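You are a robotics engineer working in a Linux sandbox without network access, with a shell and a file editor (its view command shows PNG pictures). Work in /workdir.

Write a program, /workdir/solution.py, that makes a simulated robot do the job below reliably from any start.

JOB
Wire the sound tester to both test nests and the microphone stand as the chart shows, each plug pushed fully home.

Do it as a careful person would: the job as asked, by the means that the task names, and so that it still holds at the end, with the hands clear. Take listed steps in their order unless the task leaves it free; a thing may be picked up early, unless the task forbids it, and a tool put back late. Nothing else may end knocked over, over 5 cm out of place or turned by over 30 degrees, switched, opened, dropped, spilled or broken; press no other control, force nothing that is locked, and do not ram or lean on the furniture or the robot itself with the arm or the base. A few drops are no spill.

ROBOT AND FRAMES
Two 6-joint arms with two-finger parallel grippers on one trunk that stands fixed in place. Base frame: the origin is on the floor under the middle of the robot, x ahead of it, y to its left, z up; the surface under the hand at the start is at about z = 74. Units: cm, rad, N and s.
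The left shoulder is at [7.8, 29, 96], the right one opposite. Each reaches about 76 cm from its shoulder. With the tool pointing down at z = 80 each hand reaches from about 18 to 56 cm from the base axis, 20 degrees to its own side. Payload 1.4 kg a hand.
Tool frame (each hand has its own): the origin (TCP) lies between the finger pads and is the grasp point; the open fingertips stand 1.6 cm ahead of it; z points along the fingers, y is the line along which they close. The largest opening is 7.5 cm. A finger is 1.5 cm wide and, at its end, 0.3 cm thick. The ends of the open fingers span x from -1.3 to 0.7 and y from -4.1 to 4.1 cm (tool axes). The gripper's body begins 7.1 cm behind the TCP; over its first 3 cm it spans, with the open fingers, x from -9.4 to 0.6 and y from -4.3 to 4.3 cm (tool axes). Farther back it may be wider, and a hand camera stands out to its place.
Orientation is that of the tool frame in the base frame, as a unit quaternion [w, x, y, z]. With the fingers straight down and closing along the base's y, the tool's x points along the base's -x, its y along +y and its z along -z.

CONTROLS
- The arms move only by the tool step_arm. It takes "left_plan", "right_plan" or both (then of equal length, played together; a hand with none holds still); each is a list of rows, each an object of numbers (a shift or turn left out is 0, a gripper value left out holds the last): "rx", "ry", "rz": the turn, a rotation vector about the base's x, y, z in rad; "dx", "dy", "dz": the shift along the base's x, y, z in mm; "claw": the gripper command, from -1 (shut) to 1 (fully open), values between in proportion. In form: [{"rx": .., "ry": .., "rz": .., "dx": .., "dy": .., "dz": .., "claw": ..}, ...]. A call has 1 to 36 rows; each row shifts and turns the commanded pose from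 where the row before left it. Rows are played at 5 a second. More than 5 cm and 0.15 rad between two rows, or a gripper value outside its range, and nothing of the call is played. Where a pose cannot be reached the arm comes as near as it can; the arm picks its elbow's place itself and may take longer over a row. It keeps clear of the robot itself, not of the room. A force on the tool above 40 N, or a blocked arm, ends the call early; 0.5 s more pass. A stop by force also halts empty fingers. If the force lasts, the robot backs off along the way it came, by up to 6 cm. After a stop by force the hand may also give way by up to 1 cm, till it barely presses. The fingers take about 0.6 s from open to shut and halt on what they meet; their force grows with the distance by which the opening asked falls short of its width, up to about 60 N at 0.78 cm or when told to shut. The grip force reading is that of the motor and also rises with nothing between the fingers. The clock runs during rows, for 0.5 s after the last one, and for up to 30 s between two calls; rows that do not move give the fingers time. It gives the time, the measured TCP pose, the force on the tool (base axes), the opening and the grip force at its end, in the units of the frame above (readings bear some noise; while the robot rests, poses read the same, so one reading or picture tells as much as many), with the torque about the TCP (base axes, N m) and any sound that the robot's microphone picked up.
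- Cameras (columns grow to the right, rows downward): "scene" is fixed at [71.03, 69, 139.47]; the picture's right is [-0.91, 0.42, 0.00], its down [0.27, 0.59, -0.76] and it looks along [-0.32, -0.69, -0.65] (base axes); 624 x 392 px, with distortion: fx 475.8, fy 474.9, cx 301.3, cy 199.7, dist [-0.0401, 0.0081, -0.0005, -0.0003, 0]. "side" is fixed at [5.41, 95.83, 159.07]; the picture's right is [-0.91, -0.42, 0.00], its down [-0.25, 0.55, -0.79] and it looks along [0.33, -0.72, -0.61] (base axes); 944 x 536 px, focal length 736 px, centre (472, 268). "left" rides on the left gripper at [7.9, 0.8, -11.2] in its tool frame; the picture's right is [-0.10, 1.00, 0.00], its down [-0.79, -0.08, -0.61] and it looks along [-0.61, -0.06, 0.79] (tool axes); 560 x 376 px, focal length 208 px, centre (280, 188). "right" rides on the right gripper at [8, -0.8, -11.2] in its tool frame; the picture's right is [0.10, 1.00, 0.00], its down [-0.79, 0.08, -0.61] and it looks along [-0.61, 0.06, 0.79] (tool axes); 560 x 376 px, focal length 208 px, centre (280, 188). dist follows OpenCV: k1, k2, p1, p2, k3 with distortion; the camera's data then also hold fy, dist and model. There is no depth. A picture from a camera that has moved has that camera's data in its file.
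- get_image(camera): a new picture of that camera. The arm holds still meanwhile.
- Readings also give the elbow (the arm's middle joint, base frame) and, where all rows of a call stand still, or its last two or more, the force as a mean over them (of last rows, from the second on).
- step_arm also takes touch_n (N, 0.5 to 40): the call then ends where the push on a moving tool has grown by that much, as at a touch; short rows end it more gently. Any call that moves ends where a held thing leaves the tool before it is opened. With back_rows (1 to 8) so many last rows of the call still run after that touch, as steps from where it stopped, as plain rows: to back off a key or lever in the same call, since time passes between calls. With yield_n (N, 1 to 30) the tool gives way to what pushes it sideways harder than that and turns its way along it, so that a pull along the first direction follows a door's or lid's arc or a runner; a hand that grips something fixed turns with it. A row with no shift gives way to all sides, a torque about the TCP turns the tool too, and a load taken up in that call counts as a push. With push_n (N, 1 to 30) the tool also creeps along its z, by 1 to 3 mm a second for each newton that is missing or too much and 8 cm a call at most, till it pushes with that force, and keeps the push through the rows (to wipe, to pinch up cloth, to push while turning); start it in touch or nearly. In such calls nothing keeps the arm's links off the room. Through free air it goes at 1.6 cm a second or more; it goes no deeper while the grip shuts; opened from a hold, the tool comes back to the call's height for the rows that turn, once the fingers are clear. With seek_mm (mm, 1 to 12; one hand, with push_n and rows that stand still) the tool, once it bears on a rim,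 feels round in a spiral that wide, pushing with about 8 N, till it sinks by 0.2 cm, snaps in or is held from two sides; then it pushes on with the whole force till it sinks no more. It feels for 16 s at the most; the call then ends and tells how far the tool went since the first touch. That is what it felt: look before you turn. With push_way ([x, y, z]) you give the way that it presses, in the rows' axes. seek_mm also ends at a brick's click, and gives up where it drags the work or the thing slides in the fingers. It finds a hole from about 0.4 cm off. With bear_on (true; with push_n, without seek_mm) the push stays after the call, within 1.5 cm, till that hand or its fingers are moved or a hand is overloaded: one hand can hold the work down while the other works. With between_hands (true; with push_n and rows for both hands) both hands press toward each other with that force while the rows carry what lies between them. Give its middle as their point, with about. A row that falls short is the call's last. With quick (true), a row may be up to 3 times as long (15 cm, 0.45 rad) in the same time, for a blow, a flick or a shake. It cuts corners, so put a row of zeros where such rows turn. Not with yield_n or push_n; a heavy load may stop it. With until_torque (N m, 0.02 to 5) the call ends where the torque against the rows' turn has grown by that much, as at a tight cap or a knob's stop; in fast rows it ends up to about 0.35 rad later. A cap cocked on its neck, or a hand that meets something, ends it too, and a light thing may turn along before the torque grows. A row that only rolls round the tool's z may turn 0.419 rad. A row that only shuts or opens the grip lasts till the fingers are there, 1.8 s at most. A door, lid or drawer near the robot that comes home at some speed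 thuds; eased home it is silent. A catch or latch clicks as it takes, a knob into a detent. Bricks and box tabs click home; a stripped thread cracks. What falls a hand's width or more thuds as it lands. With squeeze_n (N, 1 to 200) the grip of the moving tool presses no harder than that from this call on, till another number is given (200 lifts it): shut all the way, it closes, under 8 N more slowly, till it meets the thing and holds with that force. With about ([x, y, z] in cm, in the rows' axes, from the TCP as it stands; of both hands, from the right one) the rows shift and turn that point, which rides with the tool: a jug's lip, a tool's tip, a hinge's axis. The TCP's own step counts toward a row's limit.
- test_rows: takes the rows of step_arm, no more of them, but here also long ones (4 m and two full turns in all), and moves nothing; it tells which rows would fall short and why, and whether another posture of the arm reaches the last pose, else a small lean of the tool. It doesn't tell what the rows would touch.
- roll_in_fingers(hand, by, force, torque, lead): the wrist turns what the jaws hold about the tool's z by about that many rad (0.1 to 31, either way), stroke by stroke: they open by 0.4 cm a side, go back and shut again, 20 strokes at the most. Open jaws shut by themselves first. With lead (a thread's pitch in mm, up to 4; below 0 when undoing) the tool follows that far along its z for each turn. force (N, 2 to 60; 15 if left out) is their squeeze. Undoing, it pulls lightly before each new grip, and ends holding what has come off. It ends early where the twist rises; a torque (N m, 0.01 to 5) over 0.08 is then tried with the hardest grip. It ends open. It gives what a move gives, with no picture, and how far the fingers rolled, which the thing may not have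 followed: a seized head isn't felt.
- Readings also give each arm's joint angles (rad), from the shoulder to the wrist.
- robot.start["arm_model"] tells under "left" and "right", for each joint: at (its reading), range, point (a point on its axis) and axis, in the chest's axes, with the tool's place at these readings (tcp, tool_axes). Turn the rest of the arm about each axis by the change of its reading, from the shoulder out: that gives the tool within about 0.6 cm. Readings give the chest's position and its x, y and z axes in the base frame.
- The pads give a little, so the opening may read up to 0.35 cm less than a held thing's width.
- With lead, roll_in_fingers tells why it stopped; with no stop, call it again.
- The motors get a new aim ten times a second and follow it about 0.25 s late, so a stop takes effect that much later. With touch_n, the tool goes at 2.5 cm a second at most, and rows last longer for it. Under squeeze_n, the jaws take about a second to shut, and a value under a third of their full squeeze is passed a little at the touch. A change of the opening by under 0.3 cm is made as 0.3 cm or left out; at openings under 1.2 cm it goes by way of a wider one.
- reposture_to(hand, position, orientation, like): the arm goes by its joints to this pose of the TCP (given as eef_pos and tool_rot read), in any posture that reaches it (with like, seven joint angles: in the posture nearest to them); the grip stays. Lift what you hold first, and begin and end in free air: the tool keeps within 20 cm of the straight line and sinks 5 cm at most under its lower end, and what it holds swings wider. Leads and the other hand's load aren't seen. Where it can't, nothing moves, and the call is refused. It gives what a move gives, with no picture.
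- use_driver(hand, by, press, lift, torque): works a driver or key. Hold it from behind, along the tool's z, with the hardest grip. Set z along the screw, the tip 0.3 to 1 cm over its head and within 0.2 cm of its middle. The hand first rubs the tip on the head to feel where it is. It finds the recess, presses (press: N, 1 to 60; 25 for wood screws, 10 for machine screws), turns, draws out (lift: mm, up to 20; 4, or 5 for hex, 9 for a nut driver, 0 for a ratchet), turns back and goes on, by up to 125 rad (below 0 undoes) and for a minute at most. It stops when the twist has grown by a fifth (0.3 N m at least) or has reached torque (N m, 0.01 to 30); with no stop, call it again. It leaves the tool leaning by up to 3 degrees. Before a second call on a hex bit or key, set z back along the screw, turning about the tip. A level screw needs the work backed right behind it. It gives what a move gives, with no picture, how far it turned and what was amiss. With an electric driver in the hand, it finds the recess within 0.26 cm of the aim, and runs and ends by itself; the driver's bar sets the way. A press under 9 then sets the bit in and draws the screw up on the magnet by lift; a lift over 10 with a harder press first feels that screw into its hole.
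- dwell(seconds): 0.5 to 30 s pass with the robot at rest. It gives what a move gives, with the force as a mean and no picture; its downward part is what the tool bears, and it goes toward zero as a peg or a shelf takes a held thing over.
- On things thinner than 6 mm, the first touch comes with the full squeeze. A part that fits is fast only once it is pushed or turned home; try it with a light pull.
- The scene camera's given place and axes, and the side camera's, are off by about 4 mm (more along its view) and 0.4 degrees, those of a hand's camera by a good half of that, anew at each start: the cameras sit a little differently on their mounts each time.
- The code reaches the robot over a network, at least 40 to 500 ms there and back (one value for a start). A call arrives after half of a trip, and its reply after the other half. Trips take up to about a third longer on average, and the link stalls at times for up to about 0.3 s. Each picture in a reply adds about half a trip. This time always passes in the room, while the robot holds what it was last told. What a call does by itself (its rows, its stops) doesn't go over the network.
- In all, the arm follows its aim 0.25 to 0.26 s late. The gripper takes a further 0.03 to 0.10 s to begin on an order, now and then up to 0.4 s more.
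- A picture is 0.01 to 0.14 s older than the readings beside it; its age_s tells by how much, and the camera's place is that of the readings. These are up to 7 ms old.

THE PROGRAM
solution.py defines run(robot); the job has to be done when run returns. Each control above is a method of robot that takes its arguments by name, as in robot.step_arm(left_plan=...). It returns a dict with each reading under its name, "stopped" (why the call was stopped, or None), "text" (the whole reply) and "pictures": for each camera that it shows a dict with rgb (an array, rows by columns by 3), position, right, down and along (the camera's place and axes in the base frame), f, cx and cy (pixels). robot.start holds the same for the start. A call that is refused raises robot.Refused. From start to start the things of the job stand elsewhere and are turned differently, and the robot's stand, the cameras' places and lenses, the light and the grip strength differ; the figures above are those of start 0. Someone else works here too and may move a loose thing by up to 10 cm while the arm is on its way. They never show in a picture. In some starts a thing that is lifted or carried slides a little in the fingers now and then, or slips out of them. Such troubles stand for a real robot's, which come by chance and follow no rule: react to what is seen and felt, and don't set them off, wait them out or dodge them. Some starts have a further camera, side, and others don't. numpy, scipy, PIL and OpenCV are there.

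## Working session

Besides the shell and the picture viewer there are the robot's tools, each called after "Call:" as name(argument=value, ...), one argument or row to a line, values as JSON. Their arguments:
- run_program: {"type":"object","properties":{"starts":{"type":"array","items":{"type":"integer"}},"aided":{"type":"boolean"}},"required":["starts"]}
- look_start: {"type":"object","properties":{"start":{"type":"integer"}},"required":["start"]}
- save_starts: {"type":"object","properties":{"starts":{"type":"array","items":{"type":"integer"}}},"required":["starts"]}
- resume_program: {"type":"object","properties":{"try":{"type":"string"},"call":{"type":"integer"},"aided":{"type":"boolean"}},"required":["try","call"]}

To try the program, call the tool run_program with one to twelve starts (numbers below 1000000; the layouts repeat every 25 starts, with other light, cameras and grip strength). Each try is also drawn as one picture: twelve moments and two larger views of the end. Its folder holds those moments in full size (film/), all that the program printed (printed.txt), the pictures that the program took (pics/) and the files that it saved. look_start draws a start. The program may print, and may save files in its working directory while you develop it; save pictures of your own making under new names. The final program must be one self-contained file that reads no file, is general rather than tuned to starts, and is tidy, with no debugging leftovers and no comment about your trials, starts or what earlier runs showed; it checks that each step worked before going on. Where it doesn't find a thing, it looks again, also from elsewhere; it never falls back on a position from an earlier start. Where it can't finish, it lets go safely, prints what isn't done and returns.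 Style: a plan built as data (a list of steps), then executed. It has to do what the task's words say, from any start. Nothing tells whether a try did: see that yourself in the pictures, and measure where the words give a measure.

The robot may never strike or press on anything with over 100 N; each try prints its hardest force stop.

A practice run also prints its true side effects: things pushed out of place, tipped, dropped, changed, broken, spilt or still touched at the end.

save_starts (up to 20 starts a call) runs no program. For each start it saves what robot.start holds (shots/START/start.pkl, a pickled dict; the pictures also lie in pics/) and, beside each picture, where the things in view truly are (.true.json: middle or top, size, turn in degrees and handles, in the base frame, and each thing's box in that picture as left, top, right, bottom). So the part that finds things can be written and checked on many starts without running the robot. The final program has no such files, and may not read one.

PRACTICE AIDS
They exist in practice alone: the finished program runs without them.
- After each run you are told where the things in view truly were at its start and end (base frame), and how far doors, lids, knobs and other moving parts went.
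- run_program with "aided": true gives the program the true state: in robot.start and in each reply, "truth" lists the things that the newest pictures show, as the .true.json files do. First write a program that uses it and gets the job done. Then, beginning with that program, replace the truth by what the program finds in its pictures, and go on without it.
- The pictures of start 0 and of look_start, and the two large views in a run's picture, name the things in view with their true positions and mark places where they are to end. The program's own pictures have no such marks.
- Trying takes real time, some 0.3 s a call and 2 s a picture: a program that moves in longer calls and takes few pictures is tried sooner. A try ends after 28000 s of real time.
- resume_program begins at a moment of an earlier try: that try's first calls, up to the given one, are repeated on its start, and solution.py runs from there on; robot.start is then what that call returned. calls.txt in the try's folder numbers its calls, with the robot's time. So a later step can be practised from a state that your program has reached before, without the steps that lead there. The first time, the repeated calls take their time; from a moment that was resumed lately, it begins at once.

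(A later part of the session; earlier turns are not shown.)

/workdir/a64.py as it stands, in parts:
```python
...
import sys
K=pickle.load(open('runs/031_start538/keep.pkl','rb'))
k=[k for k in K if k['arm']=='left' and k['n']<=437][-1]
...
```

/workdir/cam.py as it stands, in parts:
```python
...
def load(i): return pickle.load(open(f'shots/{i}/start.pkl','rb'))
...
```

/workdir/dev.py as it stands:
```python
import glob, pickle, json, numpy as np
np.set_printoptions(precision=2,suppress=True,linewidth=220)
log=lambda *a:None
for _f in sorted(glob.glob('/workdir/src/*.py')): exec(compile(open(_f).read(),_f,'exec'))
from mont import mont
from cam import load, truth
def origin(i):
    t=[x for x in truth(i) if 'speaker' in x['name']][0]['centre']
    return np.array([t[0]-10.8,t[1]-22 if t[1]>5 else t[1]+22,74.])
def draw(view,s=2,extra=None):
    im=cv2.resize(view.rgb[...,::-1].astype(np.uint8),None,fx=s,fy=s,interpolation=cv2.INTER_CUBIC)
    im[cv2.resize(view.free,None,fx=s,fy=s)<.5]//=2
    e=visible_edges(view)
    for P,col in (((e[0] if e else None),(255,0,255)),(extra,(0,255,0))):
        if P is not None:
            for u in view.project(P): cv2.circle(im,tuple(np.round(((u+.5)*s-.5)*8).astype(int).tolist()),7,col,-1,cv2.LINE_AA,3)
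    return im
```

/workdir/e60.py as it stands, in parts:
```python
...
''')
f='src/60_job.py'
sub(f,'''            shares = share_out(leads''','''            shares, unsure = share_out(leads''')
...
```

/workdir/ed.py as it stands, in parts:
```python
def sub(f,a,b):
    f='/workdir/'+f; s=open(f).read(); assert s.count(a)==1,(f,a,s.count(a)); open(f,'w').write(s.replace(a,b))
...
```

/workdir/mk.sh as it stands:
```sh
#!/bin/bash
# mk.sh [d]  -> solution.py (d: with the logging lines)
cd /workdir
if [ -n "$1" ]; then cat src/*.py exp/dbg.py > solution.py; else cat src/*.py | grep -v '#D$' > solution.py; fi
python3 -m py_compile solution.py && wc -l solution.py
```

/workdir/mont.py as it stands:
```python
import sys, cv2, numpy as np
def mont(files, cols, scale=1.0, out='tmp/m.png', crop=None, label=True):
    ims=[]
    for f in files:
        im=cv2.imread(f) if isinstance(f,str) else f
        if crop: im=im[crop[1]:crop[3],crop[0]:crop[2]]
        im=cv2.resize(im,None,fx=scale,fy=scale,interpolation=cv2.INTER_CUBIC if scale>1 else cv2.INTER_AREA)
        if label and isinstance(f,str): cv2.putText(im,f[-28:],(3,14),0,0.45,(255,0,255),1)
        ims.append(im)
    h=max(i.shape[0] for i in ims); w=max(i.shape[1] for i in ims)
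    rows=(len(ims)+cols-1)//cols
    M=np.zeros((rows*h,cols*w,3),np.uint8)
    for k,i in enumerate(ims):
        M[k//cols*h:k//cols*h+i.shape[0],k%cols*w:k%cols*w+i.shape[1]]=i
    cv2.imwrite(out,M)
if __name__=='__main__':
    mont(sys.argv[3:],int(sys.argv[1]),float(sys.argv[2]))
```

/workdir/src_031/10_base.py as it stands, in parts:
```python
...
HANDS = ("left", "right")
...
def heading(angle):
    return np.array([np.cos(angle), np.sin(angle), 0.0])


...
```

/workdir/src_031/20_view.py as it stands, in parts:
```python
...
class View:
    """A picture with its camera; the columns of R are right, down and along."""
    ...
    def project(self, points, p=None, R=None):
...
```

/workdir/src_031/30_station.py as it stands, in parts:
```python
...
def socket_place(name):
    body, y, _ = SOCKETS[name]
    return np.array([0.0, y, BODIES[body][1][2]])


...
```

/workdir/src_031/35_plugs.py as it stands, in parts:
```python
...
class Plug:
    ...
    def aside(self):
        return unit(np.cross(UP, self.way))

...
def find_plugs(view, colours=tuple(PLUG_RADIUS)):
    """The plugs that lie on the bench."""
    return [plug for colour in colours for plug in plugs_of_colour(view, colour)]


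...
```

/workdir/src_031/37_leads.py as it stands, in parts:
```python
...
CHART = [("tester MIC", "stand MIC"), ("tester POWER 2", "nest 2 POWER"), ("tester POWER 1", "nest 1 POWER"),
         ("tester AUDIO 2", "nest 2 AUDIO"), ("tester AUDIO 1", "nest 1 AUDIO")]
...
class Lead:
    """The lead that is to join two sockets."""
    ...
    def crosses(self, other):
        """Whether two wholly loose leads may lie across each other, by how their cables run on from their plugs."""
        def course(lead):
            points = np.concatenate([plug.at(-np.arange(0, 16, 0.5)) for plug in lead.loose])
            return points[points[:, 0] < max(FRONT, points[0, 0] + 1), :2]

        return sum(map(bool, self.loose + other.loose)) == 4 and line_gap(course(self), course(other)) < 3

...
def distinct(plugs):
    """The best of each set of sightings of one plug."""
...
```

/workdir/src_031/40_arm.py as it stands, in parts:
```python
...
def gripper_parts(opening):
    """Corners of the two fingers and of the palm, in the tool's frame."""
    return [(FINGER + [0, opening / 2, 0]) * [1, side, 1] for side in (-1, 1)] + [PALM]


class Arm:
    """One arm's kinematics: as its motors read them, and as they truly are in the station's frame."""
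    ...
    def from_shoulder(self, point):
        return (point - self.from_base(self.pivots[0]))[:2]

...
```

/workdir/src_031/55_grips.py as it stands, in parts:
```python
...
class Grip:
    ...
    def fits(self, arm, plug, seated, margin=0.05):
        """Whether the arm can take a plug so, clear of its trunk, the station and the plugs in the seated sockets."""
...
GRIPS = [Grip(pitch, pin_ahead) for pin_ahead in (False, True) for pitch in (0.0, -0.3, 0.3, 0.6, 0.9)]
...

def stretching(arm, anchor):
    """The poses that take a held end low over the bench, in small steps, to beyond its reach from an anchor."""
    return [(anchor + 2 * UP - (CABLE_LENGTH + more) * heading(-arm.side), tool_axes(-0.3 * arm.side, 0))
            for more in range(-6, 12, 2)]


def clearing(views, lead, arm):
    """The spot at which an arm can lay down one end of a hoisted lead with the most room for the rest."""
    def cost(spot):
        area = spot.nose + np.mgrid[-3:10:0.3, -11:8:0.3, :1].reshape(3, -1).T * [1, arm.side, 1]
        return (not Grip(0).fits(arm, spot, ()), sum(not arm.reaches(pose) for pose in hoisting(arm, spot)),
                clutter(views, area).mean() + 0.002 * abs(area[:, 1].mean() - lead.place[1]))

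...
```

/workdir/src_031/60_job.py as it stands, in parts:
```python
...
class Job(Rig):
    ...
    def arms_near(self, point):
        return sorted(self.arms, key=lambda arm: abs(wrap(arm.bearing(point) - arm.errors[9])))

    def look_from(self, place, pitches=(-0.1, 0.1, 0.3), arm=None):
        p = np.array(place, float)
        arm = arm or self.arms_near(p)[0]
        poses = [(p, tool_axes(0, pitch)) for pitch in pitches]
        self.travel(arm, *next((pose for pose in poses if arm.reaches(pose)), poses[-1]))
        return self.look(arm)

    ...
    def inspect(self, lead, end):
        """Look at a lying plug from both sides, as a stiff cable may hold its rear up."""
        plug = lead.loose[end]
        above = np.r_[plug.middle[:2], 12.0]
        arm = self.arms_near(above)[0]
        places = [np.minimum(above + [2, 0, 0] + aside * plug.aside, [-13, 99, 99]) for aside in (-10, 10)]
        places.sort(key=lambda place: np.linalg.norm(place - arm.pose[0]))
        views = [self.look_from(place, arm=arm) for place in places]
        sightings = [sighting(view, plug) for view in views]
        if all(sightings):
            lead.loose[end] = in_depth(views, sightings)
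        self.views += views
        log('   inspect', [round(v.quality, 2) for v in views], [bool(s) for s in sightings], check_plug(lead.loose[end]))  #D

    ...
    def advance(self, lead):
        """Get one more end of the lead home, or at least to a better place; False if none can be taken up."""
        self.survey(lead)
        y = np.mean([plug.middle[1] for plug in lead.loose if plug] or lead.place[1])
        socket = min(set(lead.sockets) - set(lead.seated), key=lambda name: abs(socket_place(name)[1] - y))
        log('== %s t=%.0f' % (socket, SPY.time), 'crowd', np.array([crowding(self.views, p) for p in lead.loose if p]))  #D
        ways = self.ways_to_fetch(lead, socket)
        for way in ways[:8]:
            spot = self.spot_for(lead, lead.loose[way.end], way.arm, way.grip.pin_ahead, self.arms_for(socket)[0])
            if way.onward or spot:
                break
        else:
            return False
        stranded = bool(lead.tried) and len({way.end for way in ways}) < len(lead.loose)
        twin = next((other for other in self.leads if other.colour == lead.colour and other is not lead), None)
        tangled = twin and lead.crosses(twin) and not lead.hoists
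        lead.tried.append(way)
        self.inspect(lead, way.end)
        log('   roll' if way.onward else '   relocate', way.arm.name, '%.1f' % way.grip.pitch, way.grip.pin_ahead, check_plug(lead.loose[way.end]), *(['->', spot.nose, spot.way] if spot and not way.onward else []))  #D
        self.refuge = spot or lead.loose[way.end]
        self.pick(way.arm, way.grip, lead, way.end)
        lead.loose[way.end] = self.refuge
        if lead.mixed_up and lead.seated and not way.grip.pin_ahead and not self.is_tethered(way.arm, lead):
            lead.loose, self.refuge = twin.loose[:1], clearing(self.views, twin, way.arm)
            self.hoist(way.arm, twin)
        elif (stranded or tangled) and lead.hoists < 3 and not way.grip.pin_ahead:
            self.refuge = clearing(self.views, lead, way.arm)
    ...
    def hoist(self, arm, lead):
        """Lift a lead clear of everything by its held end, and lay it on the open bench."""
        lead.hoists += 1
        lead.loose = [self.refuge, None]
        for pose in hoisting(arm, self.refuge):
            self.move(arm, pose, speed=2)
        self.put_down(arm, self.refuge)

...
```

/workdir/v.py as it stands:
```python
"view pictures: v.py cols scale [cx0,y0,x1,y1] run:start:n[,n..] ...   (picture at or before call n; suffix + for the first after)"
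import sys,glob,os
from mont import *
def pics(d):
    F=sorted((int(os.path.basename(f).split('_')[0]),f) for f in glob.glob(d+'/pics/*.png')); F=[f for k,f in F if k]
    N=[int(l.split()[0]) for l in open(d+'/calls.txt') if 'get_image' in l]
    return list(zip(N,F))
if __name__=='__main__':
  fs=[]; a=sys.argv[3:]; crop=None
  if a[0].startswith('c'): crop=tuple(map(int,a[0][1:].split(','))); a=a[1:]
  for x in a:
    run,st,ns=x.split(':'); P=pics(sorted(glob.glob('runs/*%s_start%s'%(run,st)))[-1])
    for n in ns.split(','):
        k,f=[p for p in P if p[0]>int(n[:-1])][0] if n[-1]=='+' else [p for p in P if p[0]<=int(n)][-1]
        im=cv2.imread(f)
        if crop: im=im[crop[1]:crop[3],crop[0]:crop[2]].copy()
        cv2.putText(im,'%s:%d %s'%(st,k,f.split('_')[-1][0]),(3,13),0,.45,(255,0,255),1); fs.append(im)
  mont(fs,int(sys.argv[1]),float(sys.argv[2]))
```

```bash
cd /workdir && for s in 501 505 506 509 512 513 514 515 517 519 520; do grep -m1 survey runs/031_start$s/out.txt | sed 's/np.float64//g' | cut -c1-40; done; python3 v.py 4 1.6 c130,20,430,220 031:501:303 031:514:353 031:517:357 031:519:337 031:520:361 031:505:336 031:506:336 031:509:323 031:512:332 031:513:336 031:515:313
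```

```text
  survey 1 [(0.92)] #9 y (-19,-32,27)1.0
  survey 1 [(0.91)] #9 y (-15,-23,1)0.7 
  survey 2 [(0.92), (0.79)] #10 y (-21,-
  survey 1 [(0.93)] #9 y (-22,-35,-23)1.
  survey 1 [(0.91)] #10 y (-23,-34,14)1.
  survey 2 [(0.91), (0.8)] #12 y (-20,-3
  survey 1 [(0.92)] #10 y (-26,-27,-2)1.
  survey 1 [(0.91)] #8 y (-21,-26,-8)1.0
  survey 1 [(0.84)] #9 y (-17,-38,-37)0.
  survey 1 [(0.89)] #10 y (-19,-39,28)1.
  survey 1 [(0.91)] #9 y (-16,-29,-17)0.
```

View /workdir/tmp/m.png

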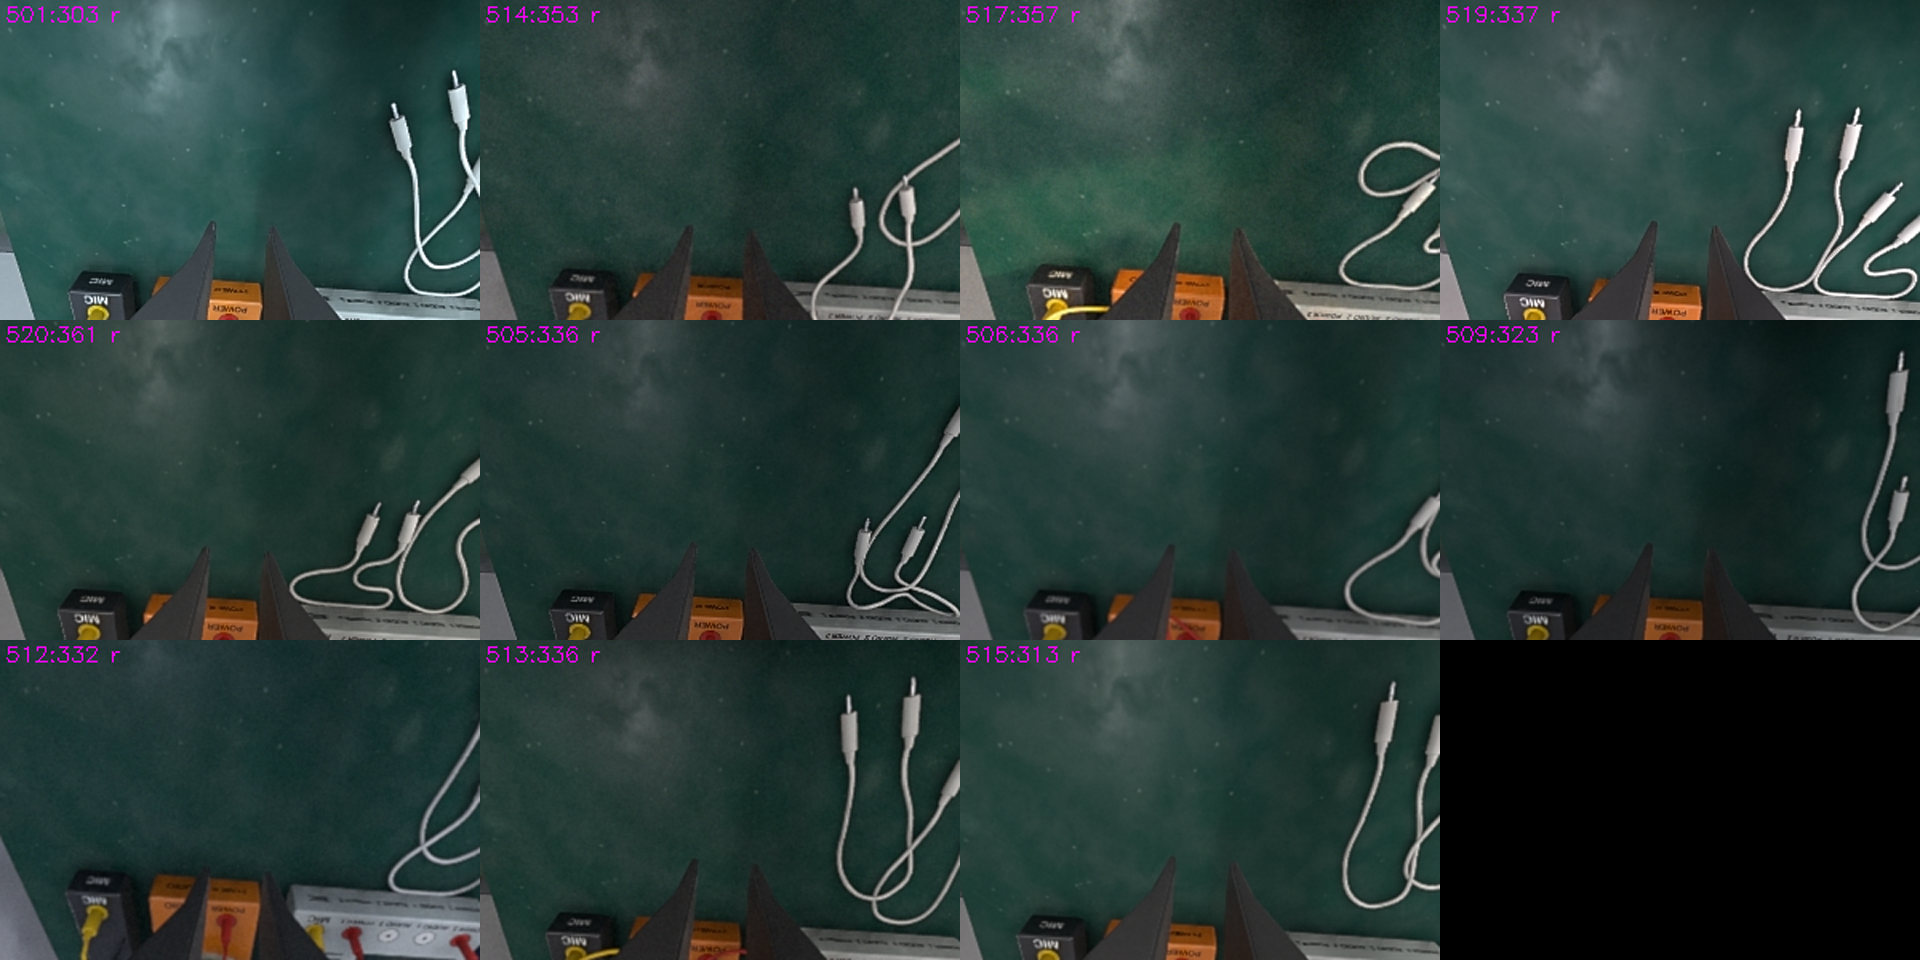

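```bash
cd /workdir && cat > a65.py <<'E'
from dev import *
from v import pics
fs=[]
for s,n in ((501,303),(514,353),(517,357),(519,337),(520,361),(505,336),(506,336),(509,323),(512,332),(513,336),(515,313)):
    d='runs/031_start%d'%s; K=pickle.load(open(d+'/keep.pkl','rb')); P=dict(pics(d))
    ks=[k for k in K if n<k['n']<n+10]
    best=None
    for k in ks:
        im=cv2.imread(P[k['n']]); j=json.load(open(P[k['n']][:-4]+'.json'))
        g=np.mgrid[-22:-2:0.04,-8:12:0.042,0.3:1].reshape(3,-1).T; sh=np.mgrid[-22:-2:0.04,-8:12:0.042].shape[1:]
        c=(g-k['p'])@k['R']; u=(c[:,:2]/c[:,2:]*j['f']+[j['cx'],j['cy']]).astype(np.float32)
        w=cv2.remap(im,u[:,0].reshape(sh),u[:,1].reshape(sh),cv2.INTER_CUBIC)
        sc=(w[:440,:,2]>140).mean()
        if best is None or sc>best[0]: best=sc,w
    w=best[1].copy(); cv2.putText(w,str(s),(3,15),0,.6,(255,0,255),1); fs.append(w)
mont(fs,4,1)
E
python3 a65.py
```

```text
(no output)
```

View /workdir/tmp/m.png

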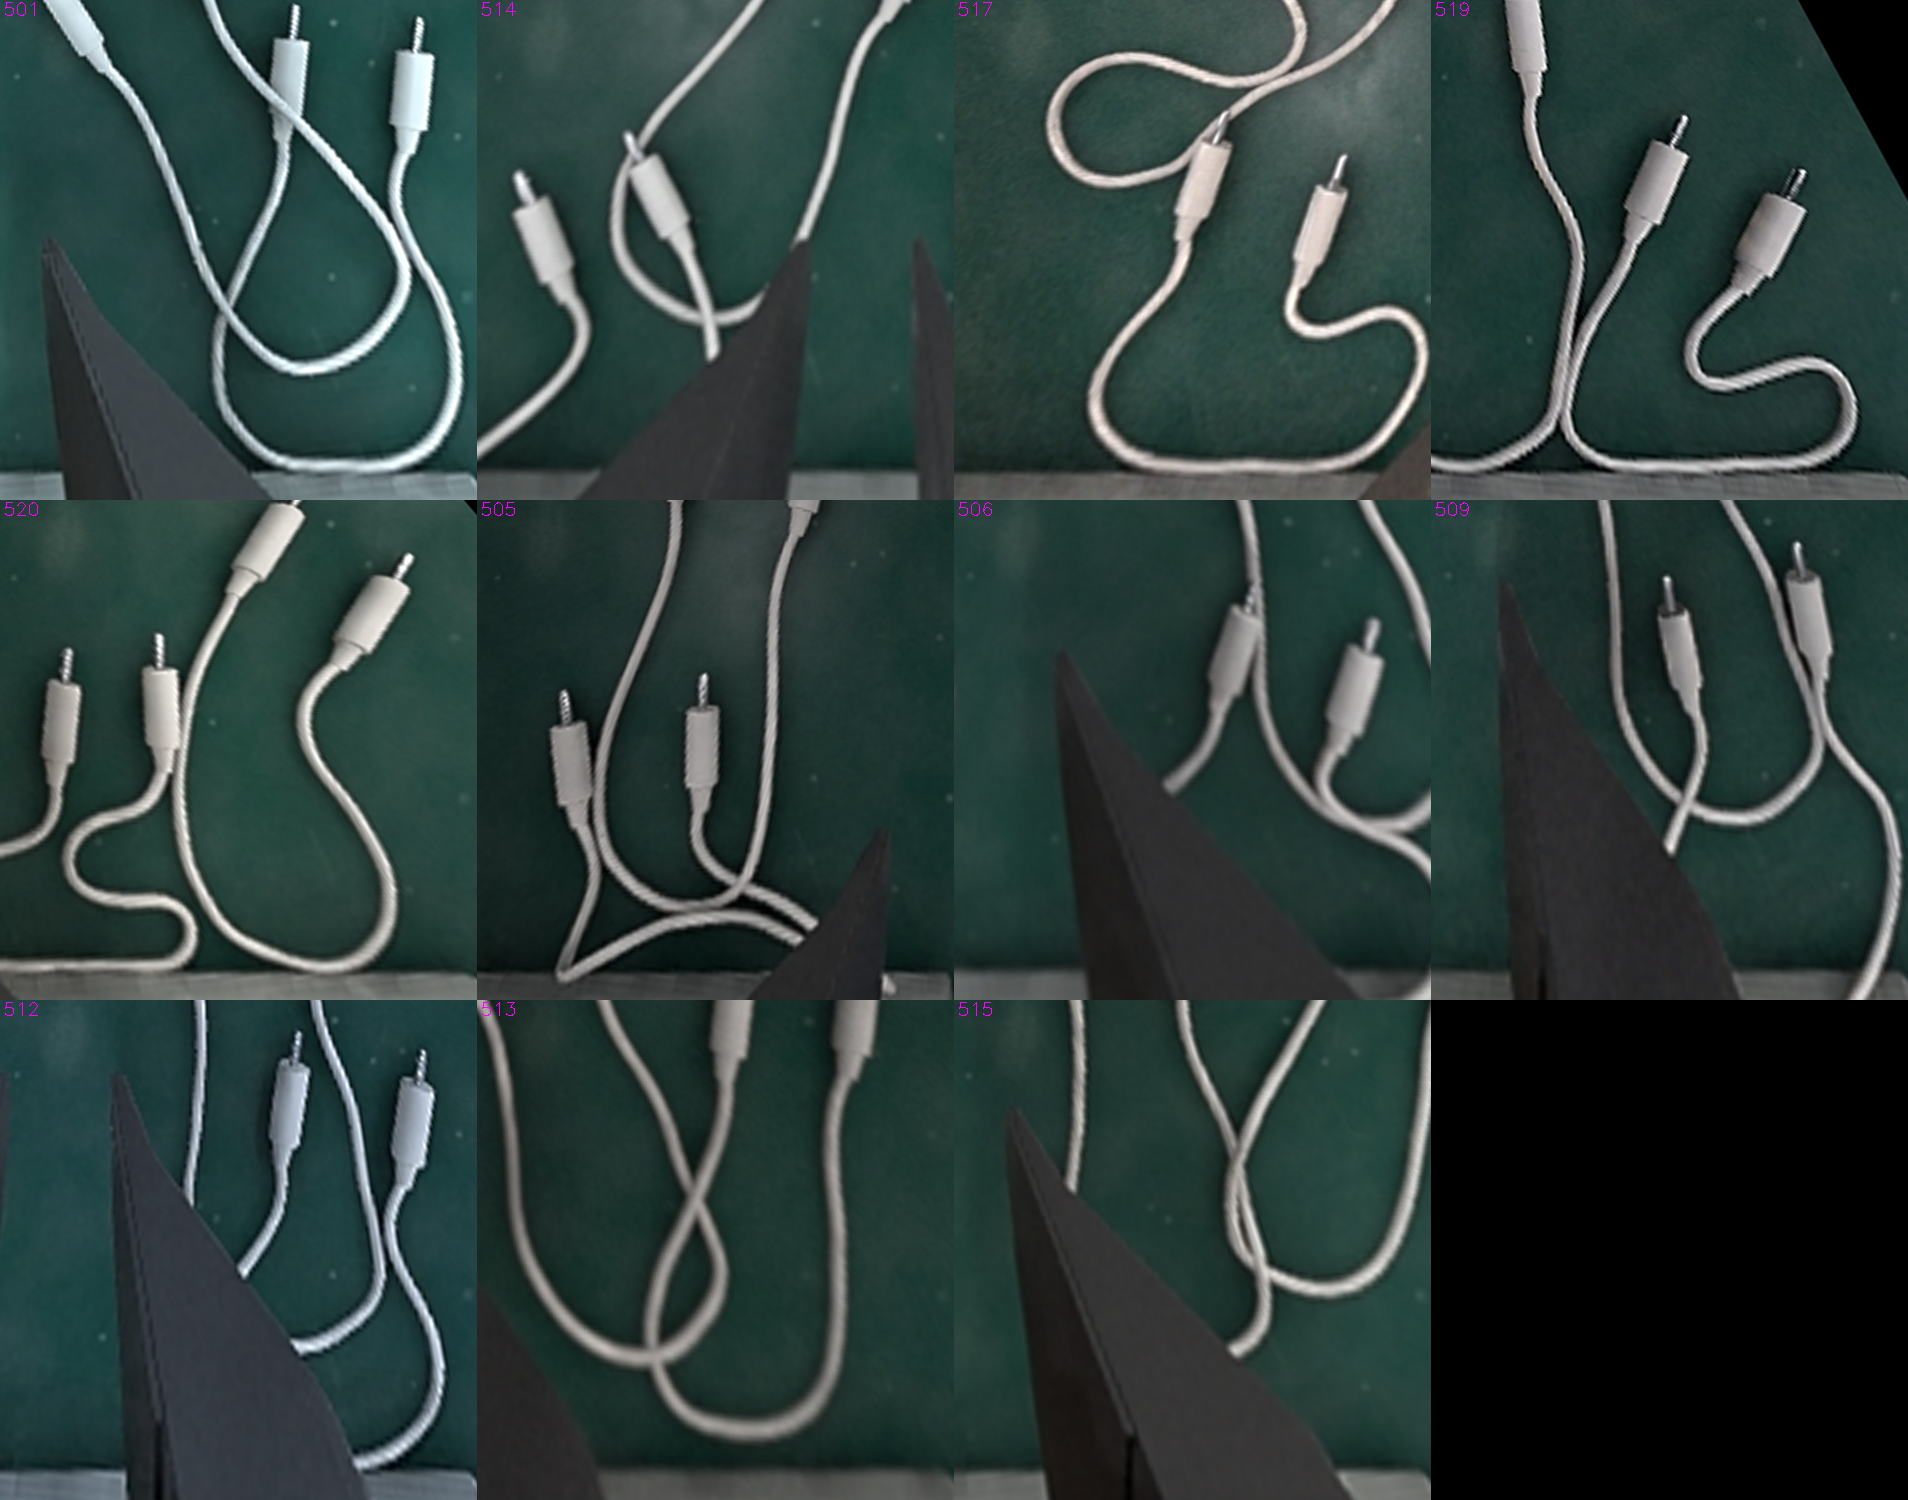

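```bash
cd /workdir && cat > e61.py <<'E'
from ed import *
J='src/60_job.py'
sub(J,'''        arm = arm or self.arms_near(p)[0]
        poses =''','''        arm = arm or self.arms_near(p)[0]
        p[0] += max(16 - np.linalg.norm(arm.from_shoulder(p)), 0)
        poses =''')
sub(J,'''        places = [np.minimum(above + [2, 0, 0] + aside * plug.aside, [-13, 99, 99]) for aside in (-10, 10)]
''','''        x, y, _ = plug.aside * np.copysign(1, plug.aside[1])
        across = heading(np.clip(np.arctan2(y, x), 1.1, np.pi - 1.1))  # so that the fingers don't hide it
        places = [np.minimum(above + [1, 0, 0] + aside * across, [-13, 99, 99]) for aside in (-10, 10)]
''')
sub(J,'''        socket = min(set(lead.sockets) - set(lead.seated), key=lambda name: abs(socket_place(name)[1] - y))
''','''        twin = next((other for other in self.leads if other.colour == lead.colour and other is not lead), None)
        tangled = twin and lead.crosses(twin) and not lead.hoists
        sockets = sorted(set(lead.sockets) - set(lead.seated), key=lambda name: abs(socket_place(name)[1] - y))
        socket = sockets[-1 if tangled else 0]  # a tangled lead is first taken off to its far socket's side
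''')
sub(J,'''        twin = next((other for other in self.leads if other.colour == lead.colour and other is not lead), None)
        tangled = twin and lead.crosses(twin) and not lead.hoists
        lead.tried.append(way)
''','''        lead.tried.append(way)
''')
sub(J,'''        lead.loose = [self.refuge, None]
''','''        lead.loose = [self.refuge, far_end(arm, self.refuge)]
''')
G='src/55_grips.py'
sub(G,'''def stretching(''','''def far_end(arm, spot):
    """About where the dangling end of a hoisted lead comes to lie as the held end is laid on a spot."""
    return Plug(spot.colour, spot.nose + [6, -arm.side * 22, 0], heading(-arm.side * np.pi / 2))


def stretching(''')
sub(G,'np.mgrid[-3:10:0.3, -11:8:0.3, :1]','np.mgrid[-3:12:0.3, -25:5:0.3, :1]')
E
python3 e61.py; sed -n 1,40p src/20_view.py; cat > a66.py <<'E'
from dev import *
from v import pics
def view_at(d,n):
    K={k['n']:k for k in pickle.load(open(d+'/keep.pkl','rb'))}; P=dict(pics(d)); k=K[n]
    j=json.load(open(P[n][:-4]+'.json')); j['rgb']=cv2.imread(P[n])[...,::-1].copy(); v=View(j)
    for part in gripper_parts(k['opening']):
        cv2.fillConvexPoly(v.free,cv2.convexHull(v.project(part,*k['mount']).astype(np.int32)),0)
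    v.p,v.R=k['p'],k['R']; return v,K
if __name__=='__main__':
  st=pickle.load(open('shots/13/start.pkl','rb'))
  for s,n in ((501,303),(514,353),(517,357),(519,337),(520,361),(505,336),(506,336),(509,323),(512,332),(513,336),(515,313)):
    v,K=view_at('runs/031_start%d'%s,n); out=[]
    lead=Lead(CHART[3]); tw=Lead(CHART[4]); P=distinct(find_plugs(v,['white']))[:4]
    for name in HANDS:
        arm=Arm(name,st); arm.errors=[k for m,k in K.items() if m<=n and k['arm']==name][-1]['errors']
        out.append((name,clearing([v],lead,arm).nose[1],[int(any(g.fits(arm,p,[],.1) for g in GRIPS[:3])) for p in sorted(P,key=lambda p:p.nose[1])]))
    print(s,arm.errors[6:8].round(),out,[p.nose[:2].round() for p in sorted(P,key=lambda p:p.nose[1])])
E
python3 a66.py
```

```text
# ---------------------------------------------------------------- pictures

class View:
    """A picture with its camera; the columns of R are right, down and along."""

    def __init__(self, data):
        self.p = np.array(data["position"], float)
        self.R = Rotation.from_matrix(np.array([data["right"], data["down"], data["along"]]).T).as_matrix()
        self.K = np.array([[data["f"], 0, data["cx"] - 0.5], [0, data.get("fy", data["f"]), data["cy"] - 0.5],
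                           [0, 0, 1.0]])
        self.dist = np.array(data.get("dist", np.zeros(5)), float)
        self.rgb = np.asarray(data["rgb"], np.float32)
        self.lab = cv2.cvtColor(self.rgb / 255, cv2.COLOR_RGB2Lab)
        self.free = np.ones(self.rgb.shape[:2], np.float32)
        self.maps, self.quality = {}, 0.0

    def project(self, points, p=None, R=None):
        local = (points - (self.p if p is None else p)) @ (self.R if R is None else R)
        depth = np.maximum(local[..., 2], 1e-3)
        x, y = np.clip(local[..., 0] / depth, -3, 3), np.clip(local[..., 1] / depth, -3, 3)
        k1, k2, p1, p2, k3 = self.dist
        r = np.minimum(x * x + y * y, 1.0)
        gain = 1 + r * (k1 + r * (k2 + r * k3))
        x, y = x * gain + 2 * p1 * x * y + p2 * (r + 2 * x * x), y * gain + p1 * (r + 2 * y * y) + 2 * p2 * x * y
        return np.stack([x * self.K[0, 0] + self.K[0, 2], y * self.K[1, 1] + self.K[1, 2]], -1)

    def rays(self, pixels):
        flat = cv2.undistortPoints(np.reshape(pixels, (-1, 1, 2)).astype(float), self.K, self.dist)[:, 0]
        return unit(np.c_[flat, np.ones(len(flat))] @ self.R.T).reshape(np.shape(pixels)[:-1] + (3,))

    def sees(self, points):
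        return sample(self.free, self.project(points)) > 0.99


def sample(image, pixels):
    """Interpolated values at pixels of any shape; zero outside the image."""
    flat = np.reshape(pixels, (-1, 2)).astype(np.float32)
    padded = np.pad(flat, ((0, 1024 - len(flat) % 1024), (0, 0))).reshape(-1, 1024, 2)
    values = cv2.remap(image, padded, None, cv2.INTER_LINEAR)
    return values.reshape((-1,) + image.shape[2:])[:len(flat)].reshape(np.shape(pixels)[:-1] + image.shape[2:])
501 [-48.   4.] [('left', np.float64(22.0), [1, 1, 1, 1]), ('right', np.float64(-32.0), [1, 1, 1, 1])] [array([-23.,  -6.]), array([-25.,  -1.]), array([-20.,   4.]), array([-20.,   9.])]
514 [-53. -11.] [('left', np.float64(0.0), [1, 1, 1, 1]), ('right', np.float64(-34.0), [1, 1, 0, 0])] [array([-14.,  -5.]), array([-15.,  -1.]), array([-27.,   7.]), array([-25.,  11.])]
517 [-48.  -1.] [('left', np.float64(18.0), [1, 1, 1, 1]), ('right', np.float64(-34.0), [1, 0, 1, 0])] [array([-16.,   3.]), array([-26.,   4.]), array([-14.,   8.]), array([-28.,   9.])]
519 [-49. -16.] [('left', np.float64(4.0), [1, 1, 1, 1]), ('right', np.float64(-34.0), [1, 0, 0, 0])] [array([-21.,  -9.]), array([-22.,  -4.]), array([-16.,   2.]), array([-14.,   7.])]
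520 [-51.  -1.] [('left', np.float64(10.0), [1, 1, 1, 1]), ('right', np.float64(-32.0), [1, 1, 1, 1])] [array([-15.,  -5.]), array([-15.,  -1.]), array([-22.,   4.]), array([-19.,   8.])]
505 [-52.  -1.] [('left', np.float64(12.0), [1, 1, 1, 1]), ('right', np.float64(-32.0), [1, 1, 1, 1])] [array([-13.,  -4.]), array([-26.,   2.]), array([-14.,   2.]), array([-24.,   7.])]
506 [-54.   4.] [('left', np.float64(16.0), [1, 1, 1, 1]), ('right', np.float64(-32.0), [1, 1, 1, 1])] [array([-27.,   2.]), array([-18.,   4.]), array([-28.,   7.]), array([-16.,   9.])]
509 [-49.  -1.] [('left', np.float64(18.0), [1, 1, 1, 1]), ('right', np.float64(-32.0), [1, 1, 0, 1])] [array([-27.,  -3.]), array([-18.,   2.]), array([-29.,   2.]), array([-19.,   7.])]
512 [-53. -16.] [('left', np.float64(-6.0), [1, 1, 1, 1]), ('right', np.float64(-28.0), [0, 0, 0, 0])] [array([-27.,  -0.]), array([-19.,   4.]), array([-28.,   5.]), array([-19.,  10.])]
513 [-49. -11.] [('left', np.float64(6.0), [1, 1, 1, 1]), ('right', np.float64(-34.0), [1, 0, 0, 0])] [array([-26.,  -9.]), array([-27.,  -4.]), array([-23.,   3.]), array([-23.,   8.])]
515 [-53.   4.] [('left', np.float64(16.0), [1, 1, 1, 1]), ('right', np.float64(-32.0), [1, 1, 1, 1])] [array([-27.,  -4.]), array([-27.,   1.]), array([-29.,  10.]), array([-27.,  15.])]
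```

```bash
cd /workdir && ./mk.sh d && rm -rf src_032 && cp -r src src_032
```

```text
1844 solution.py
```

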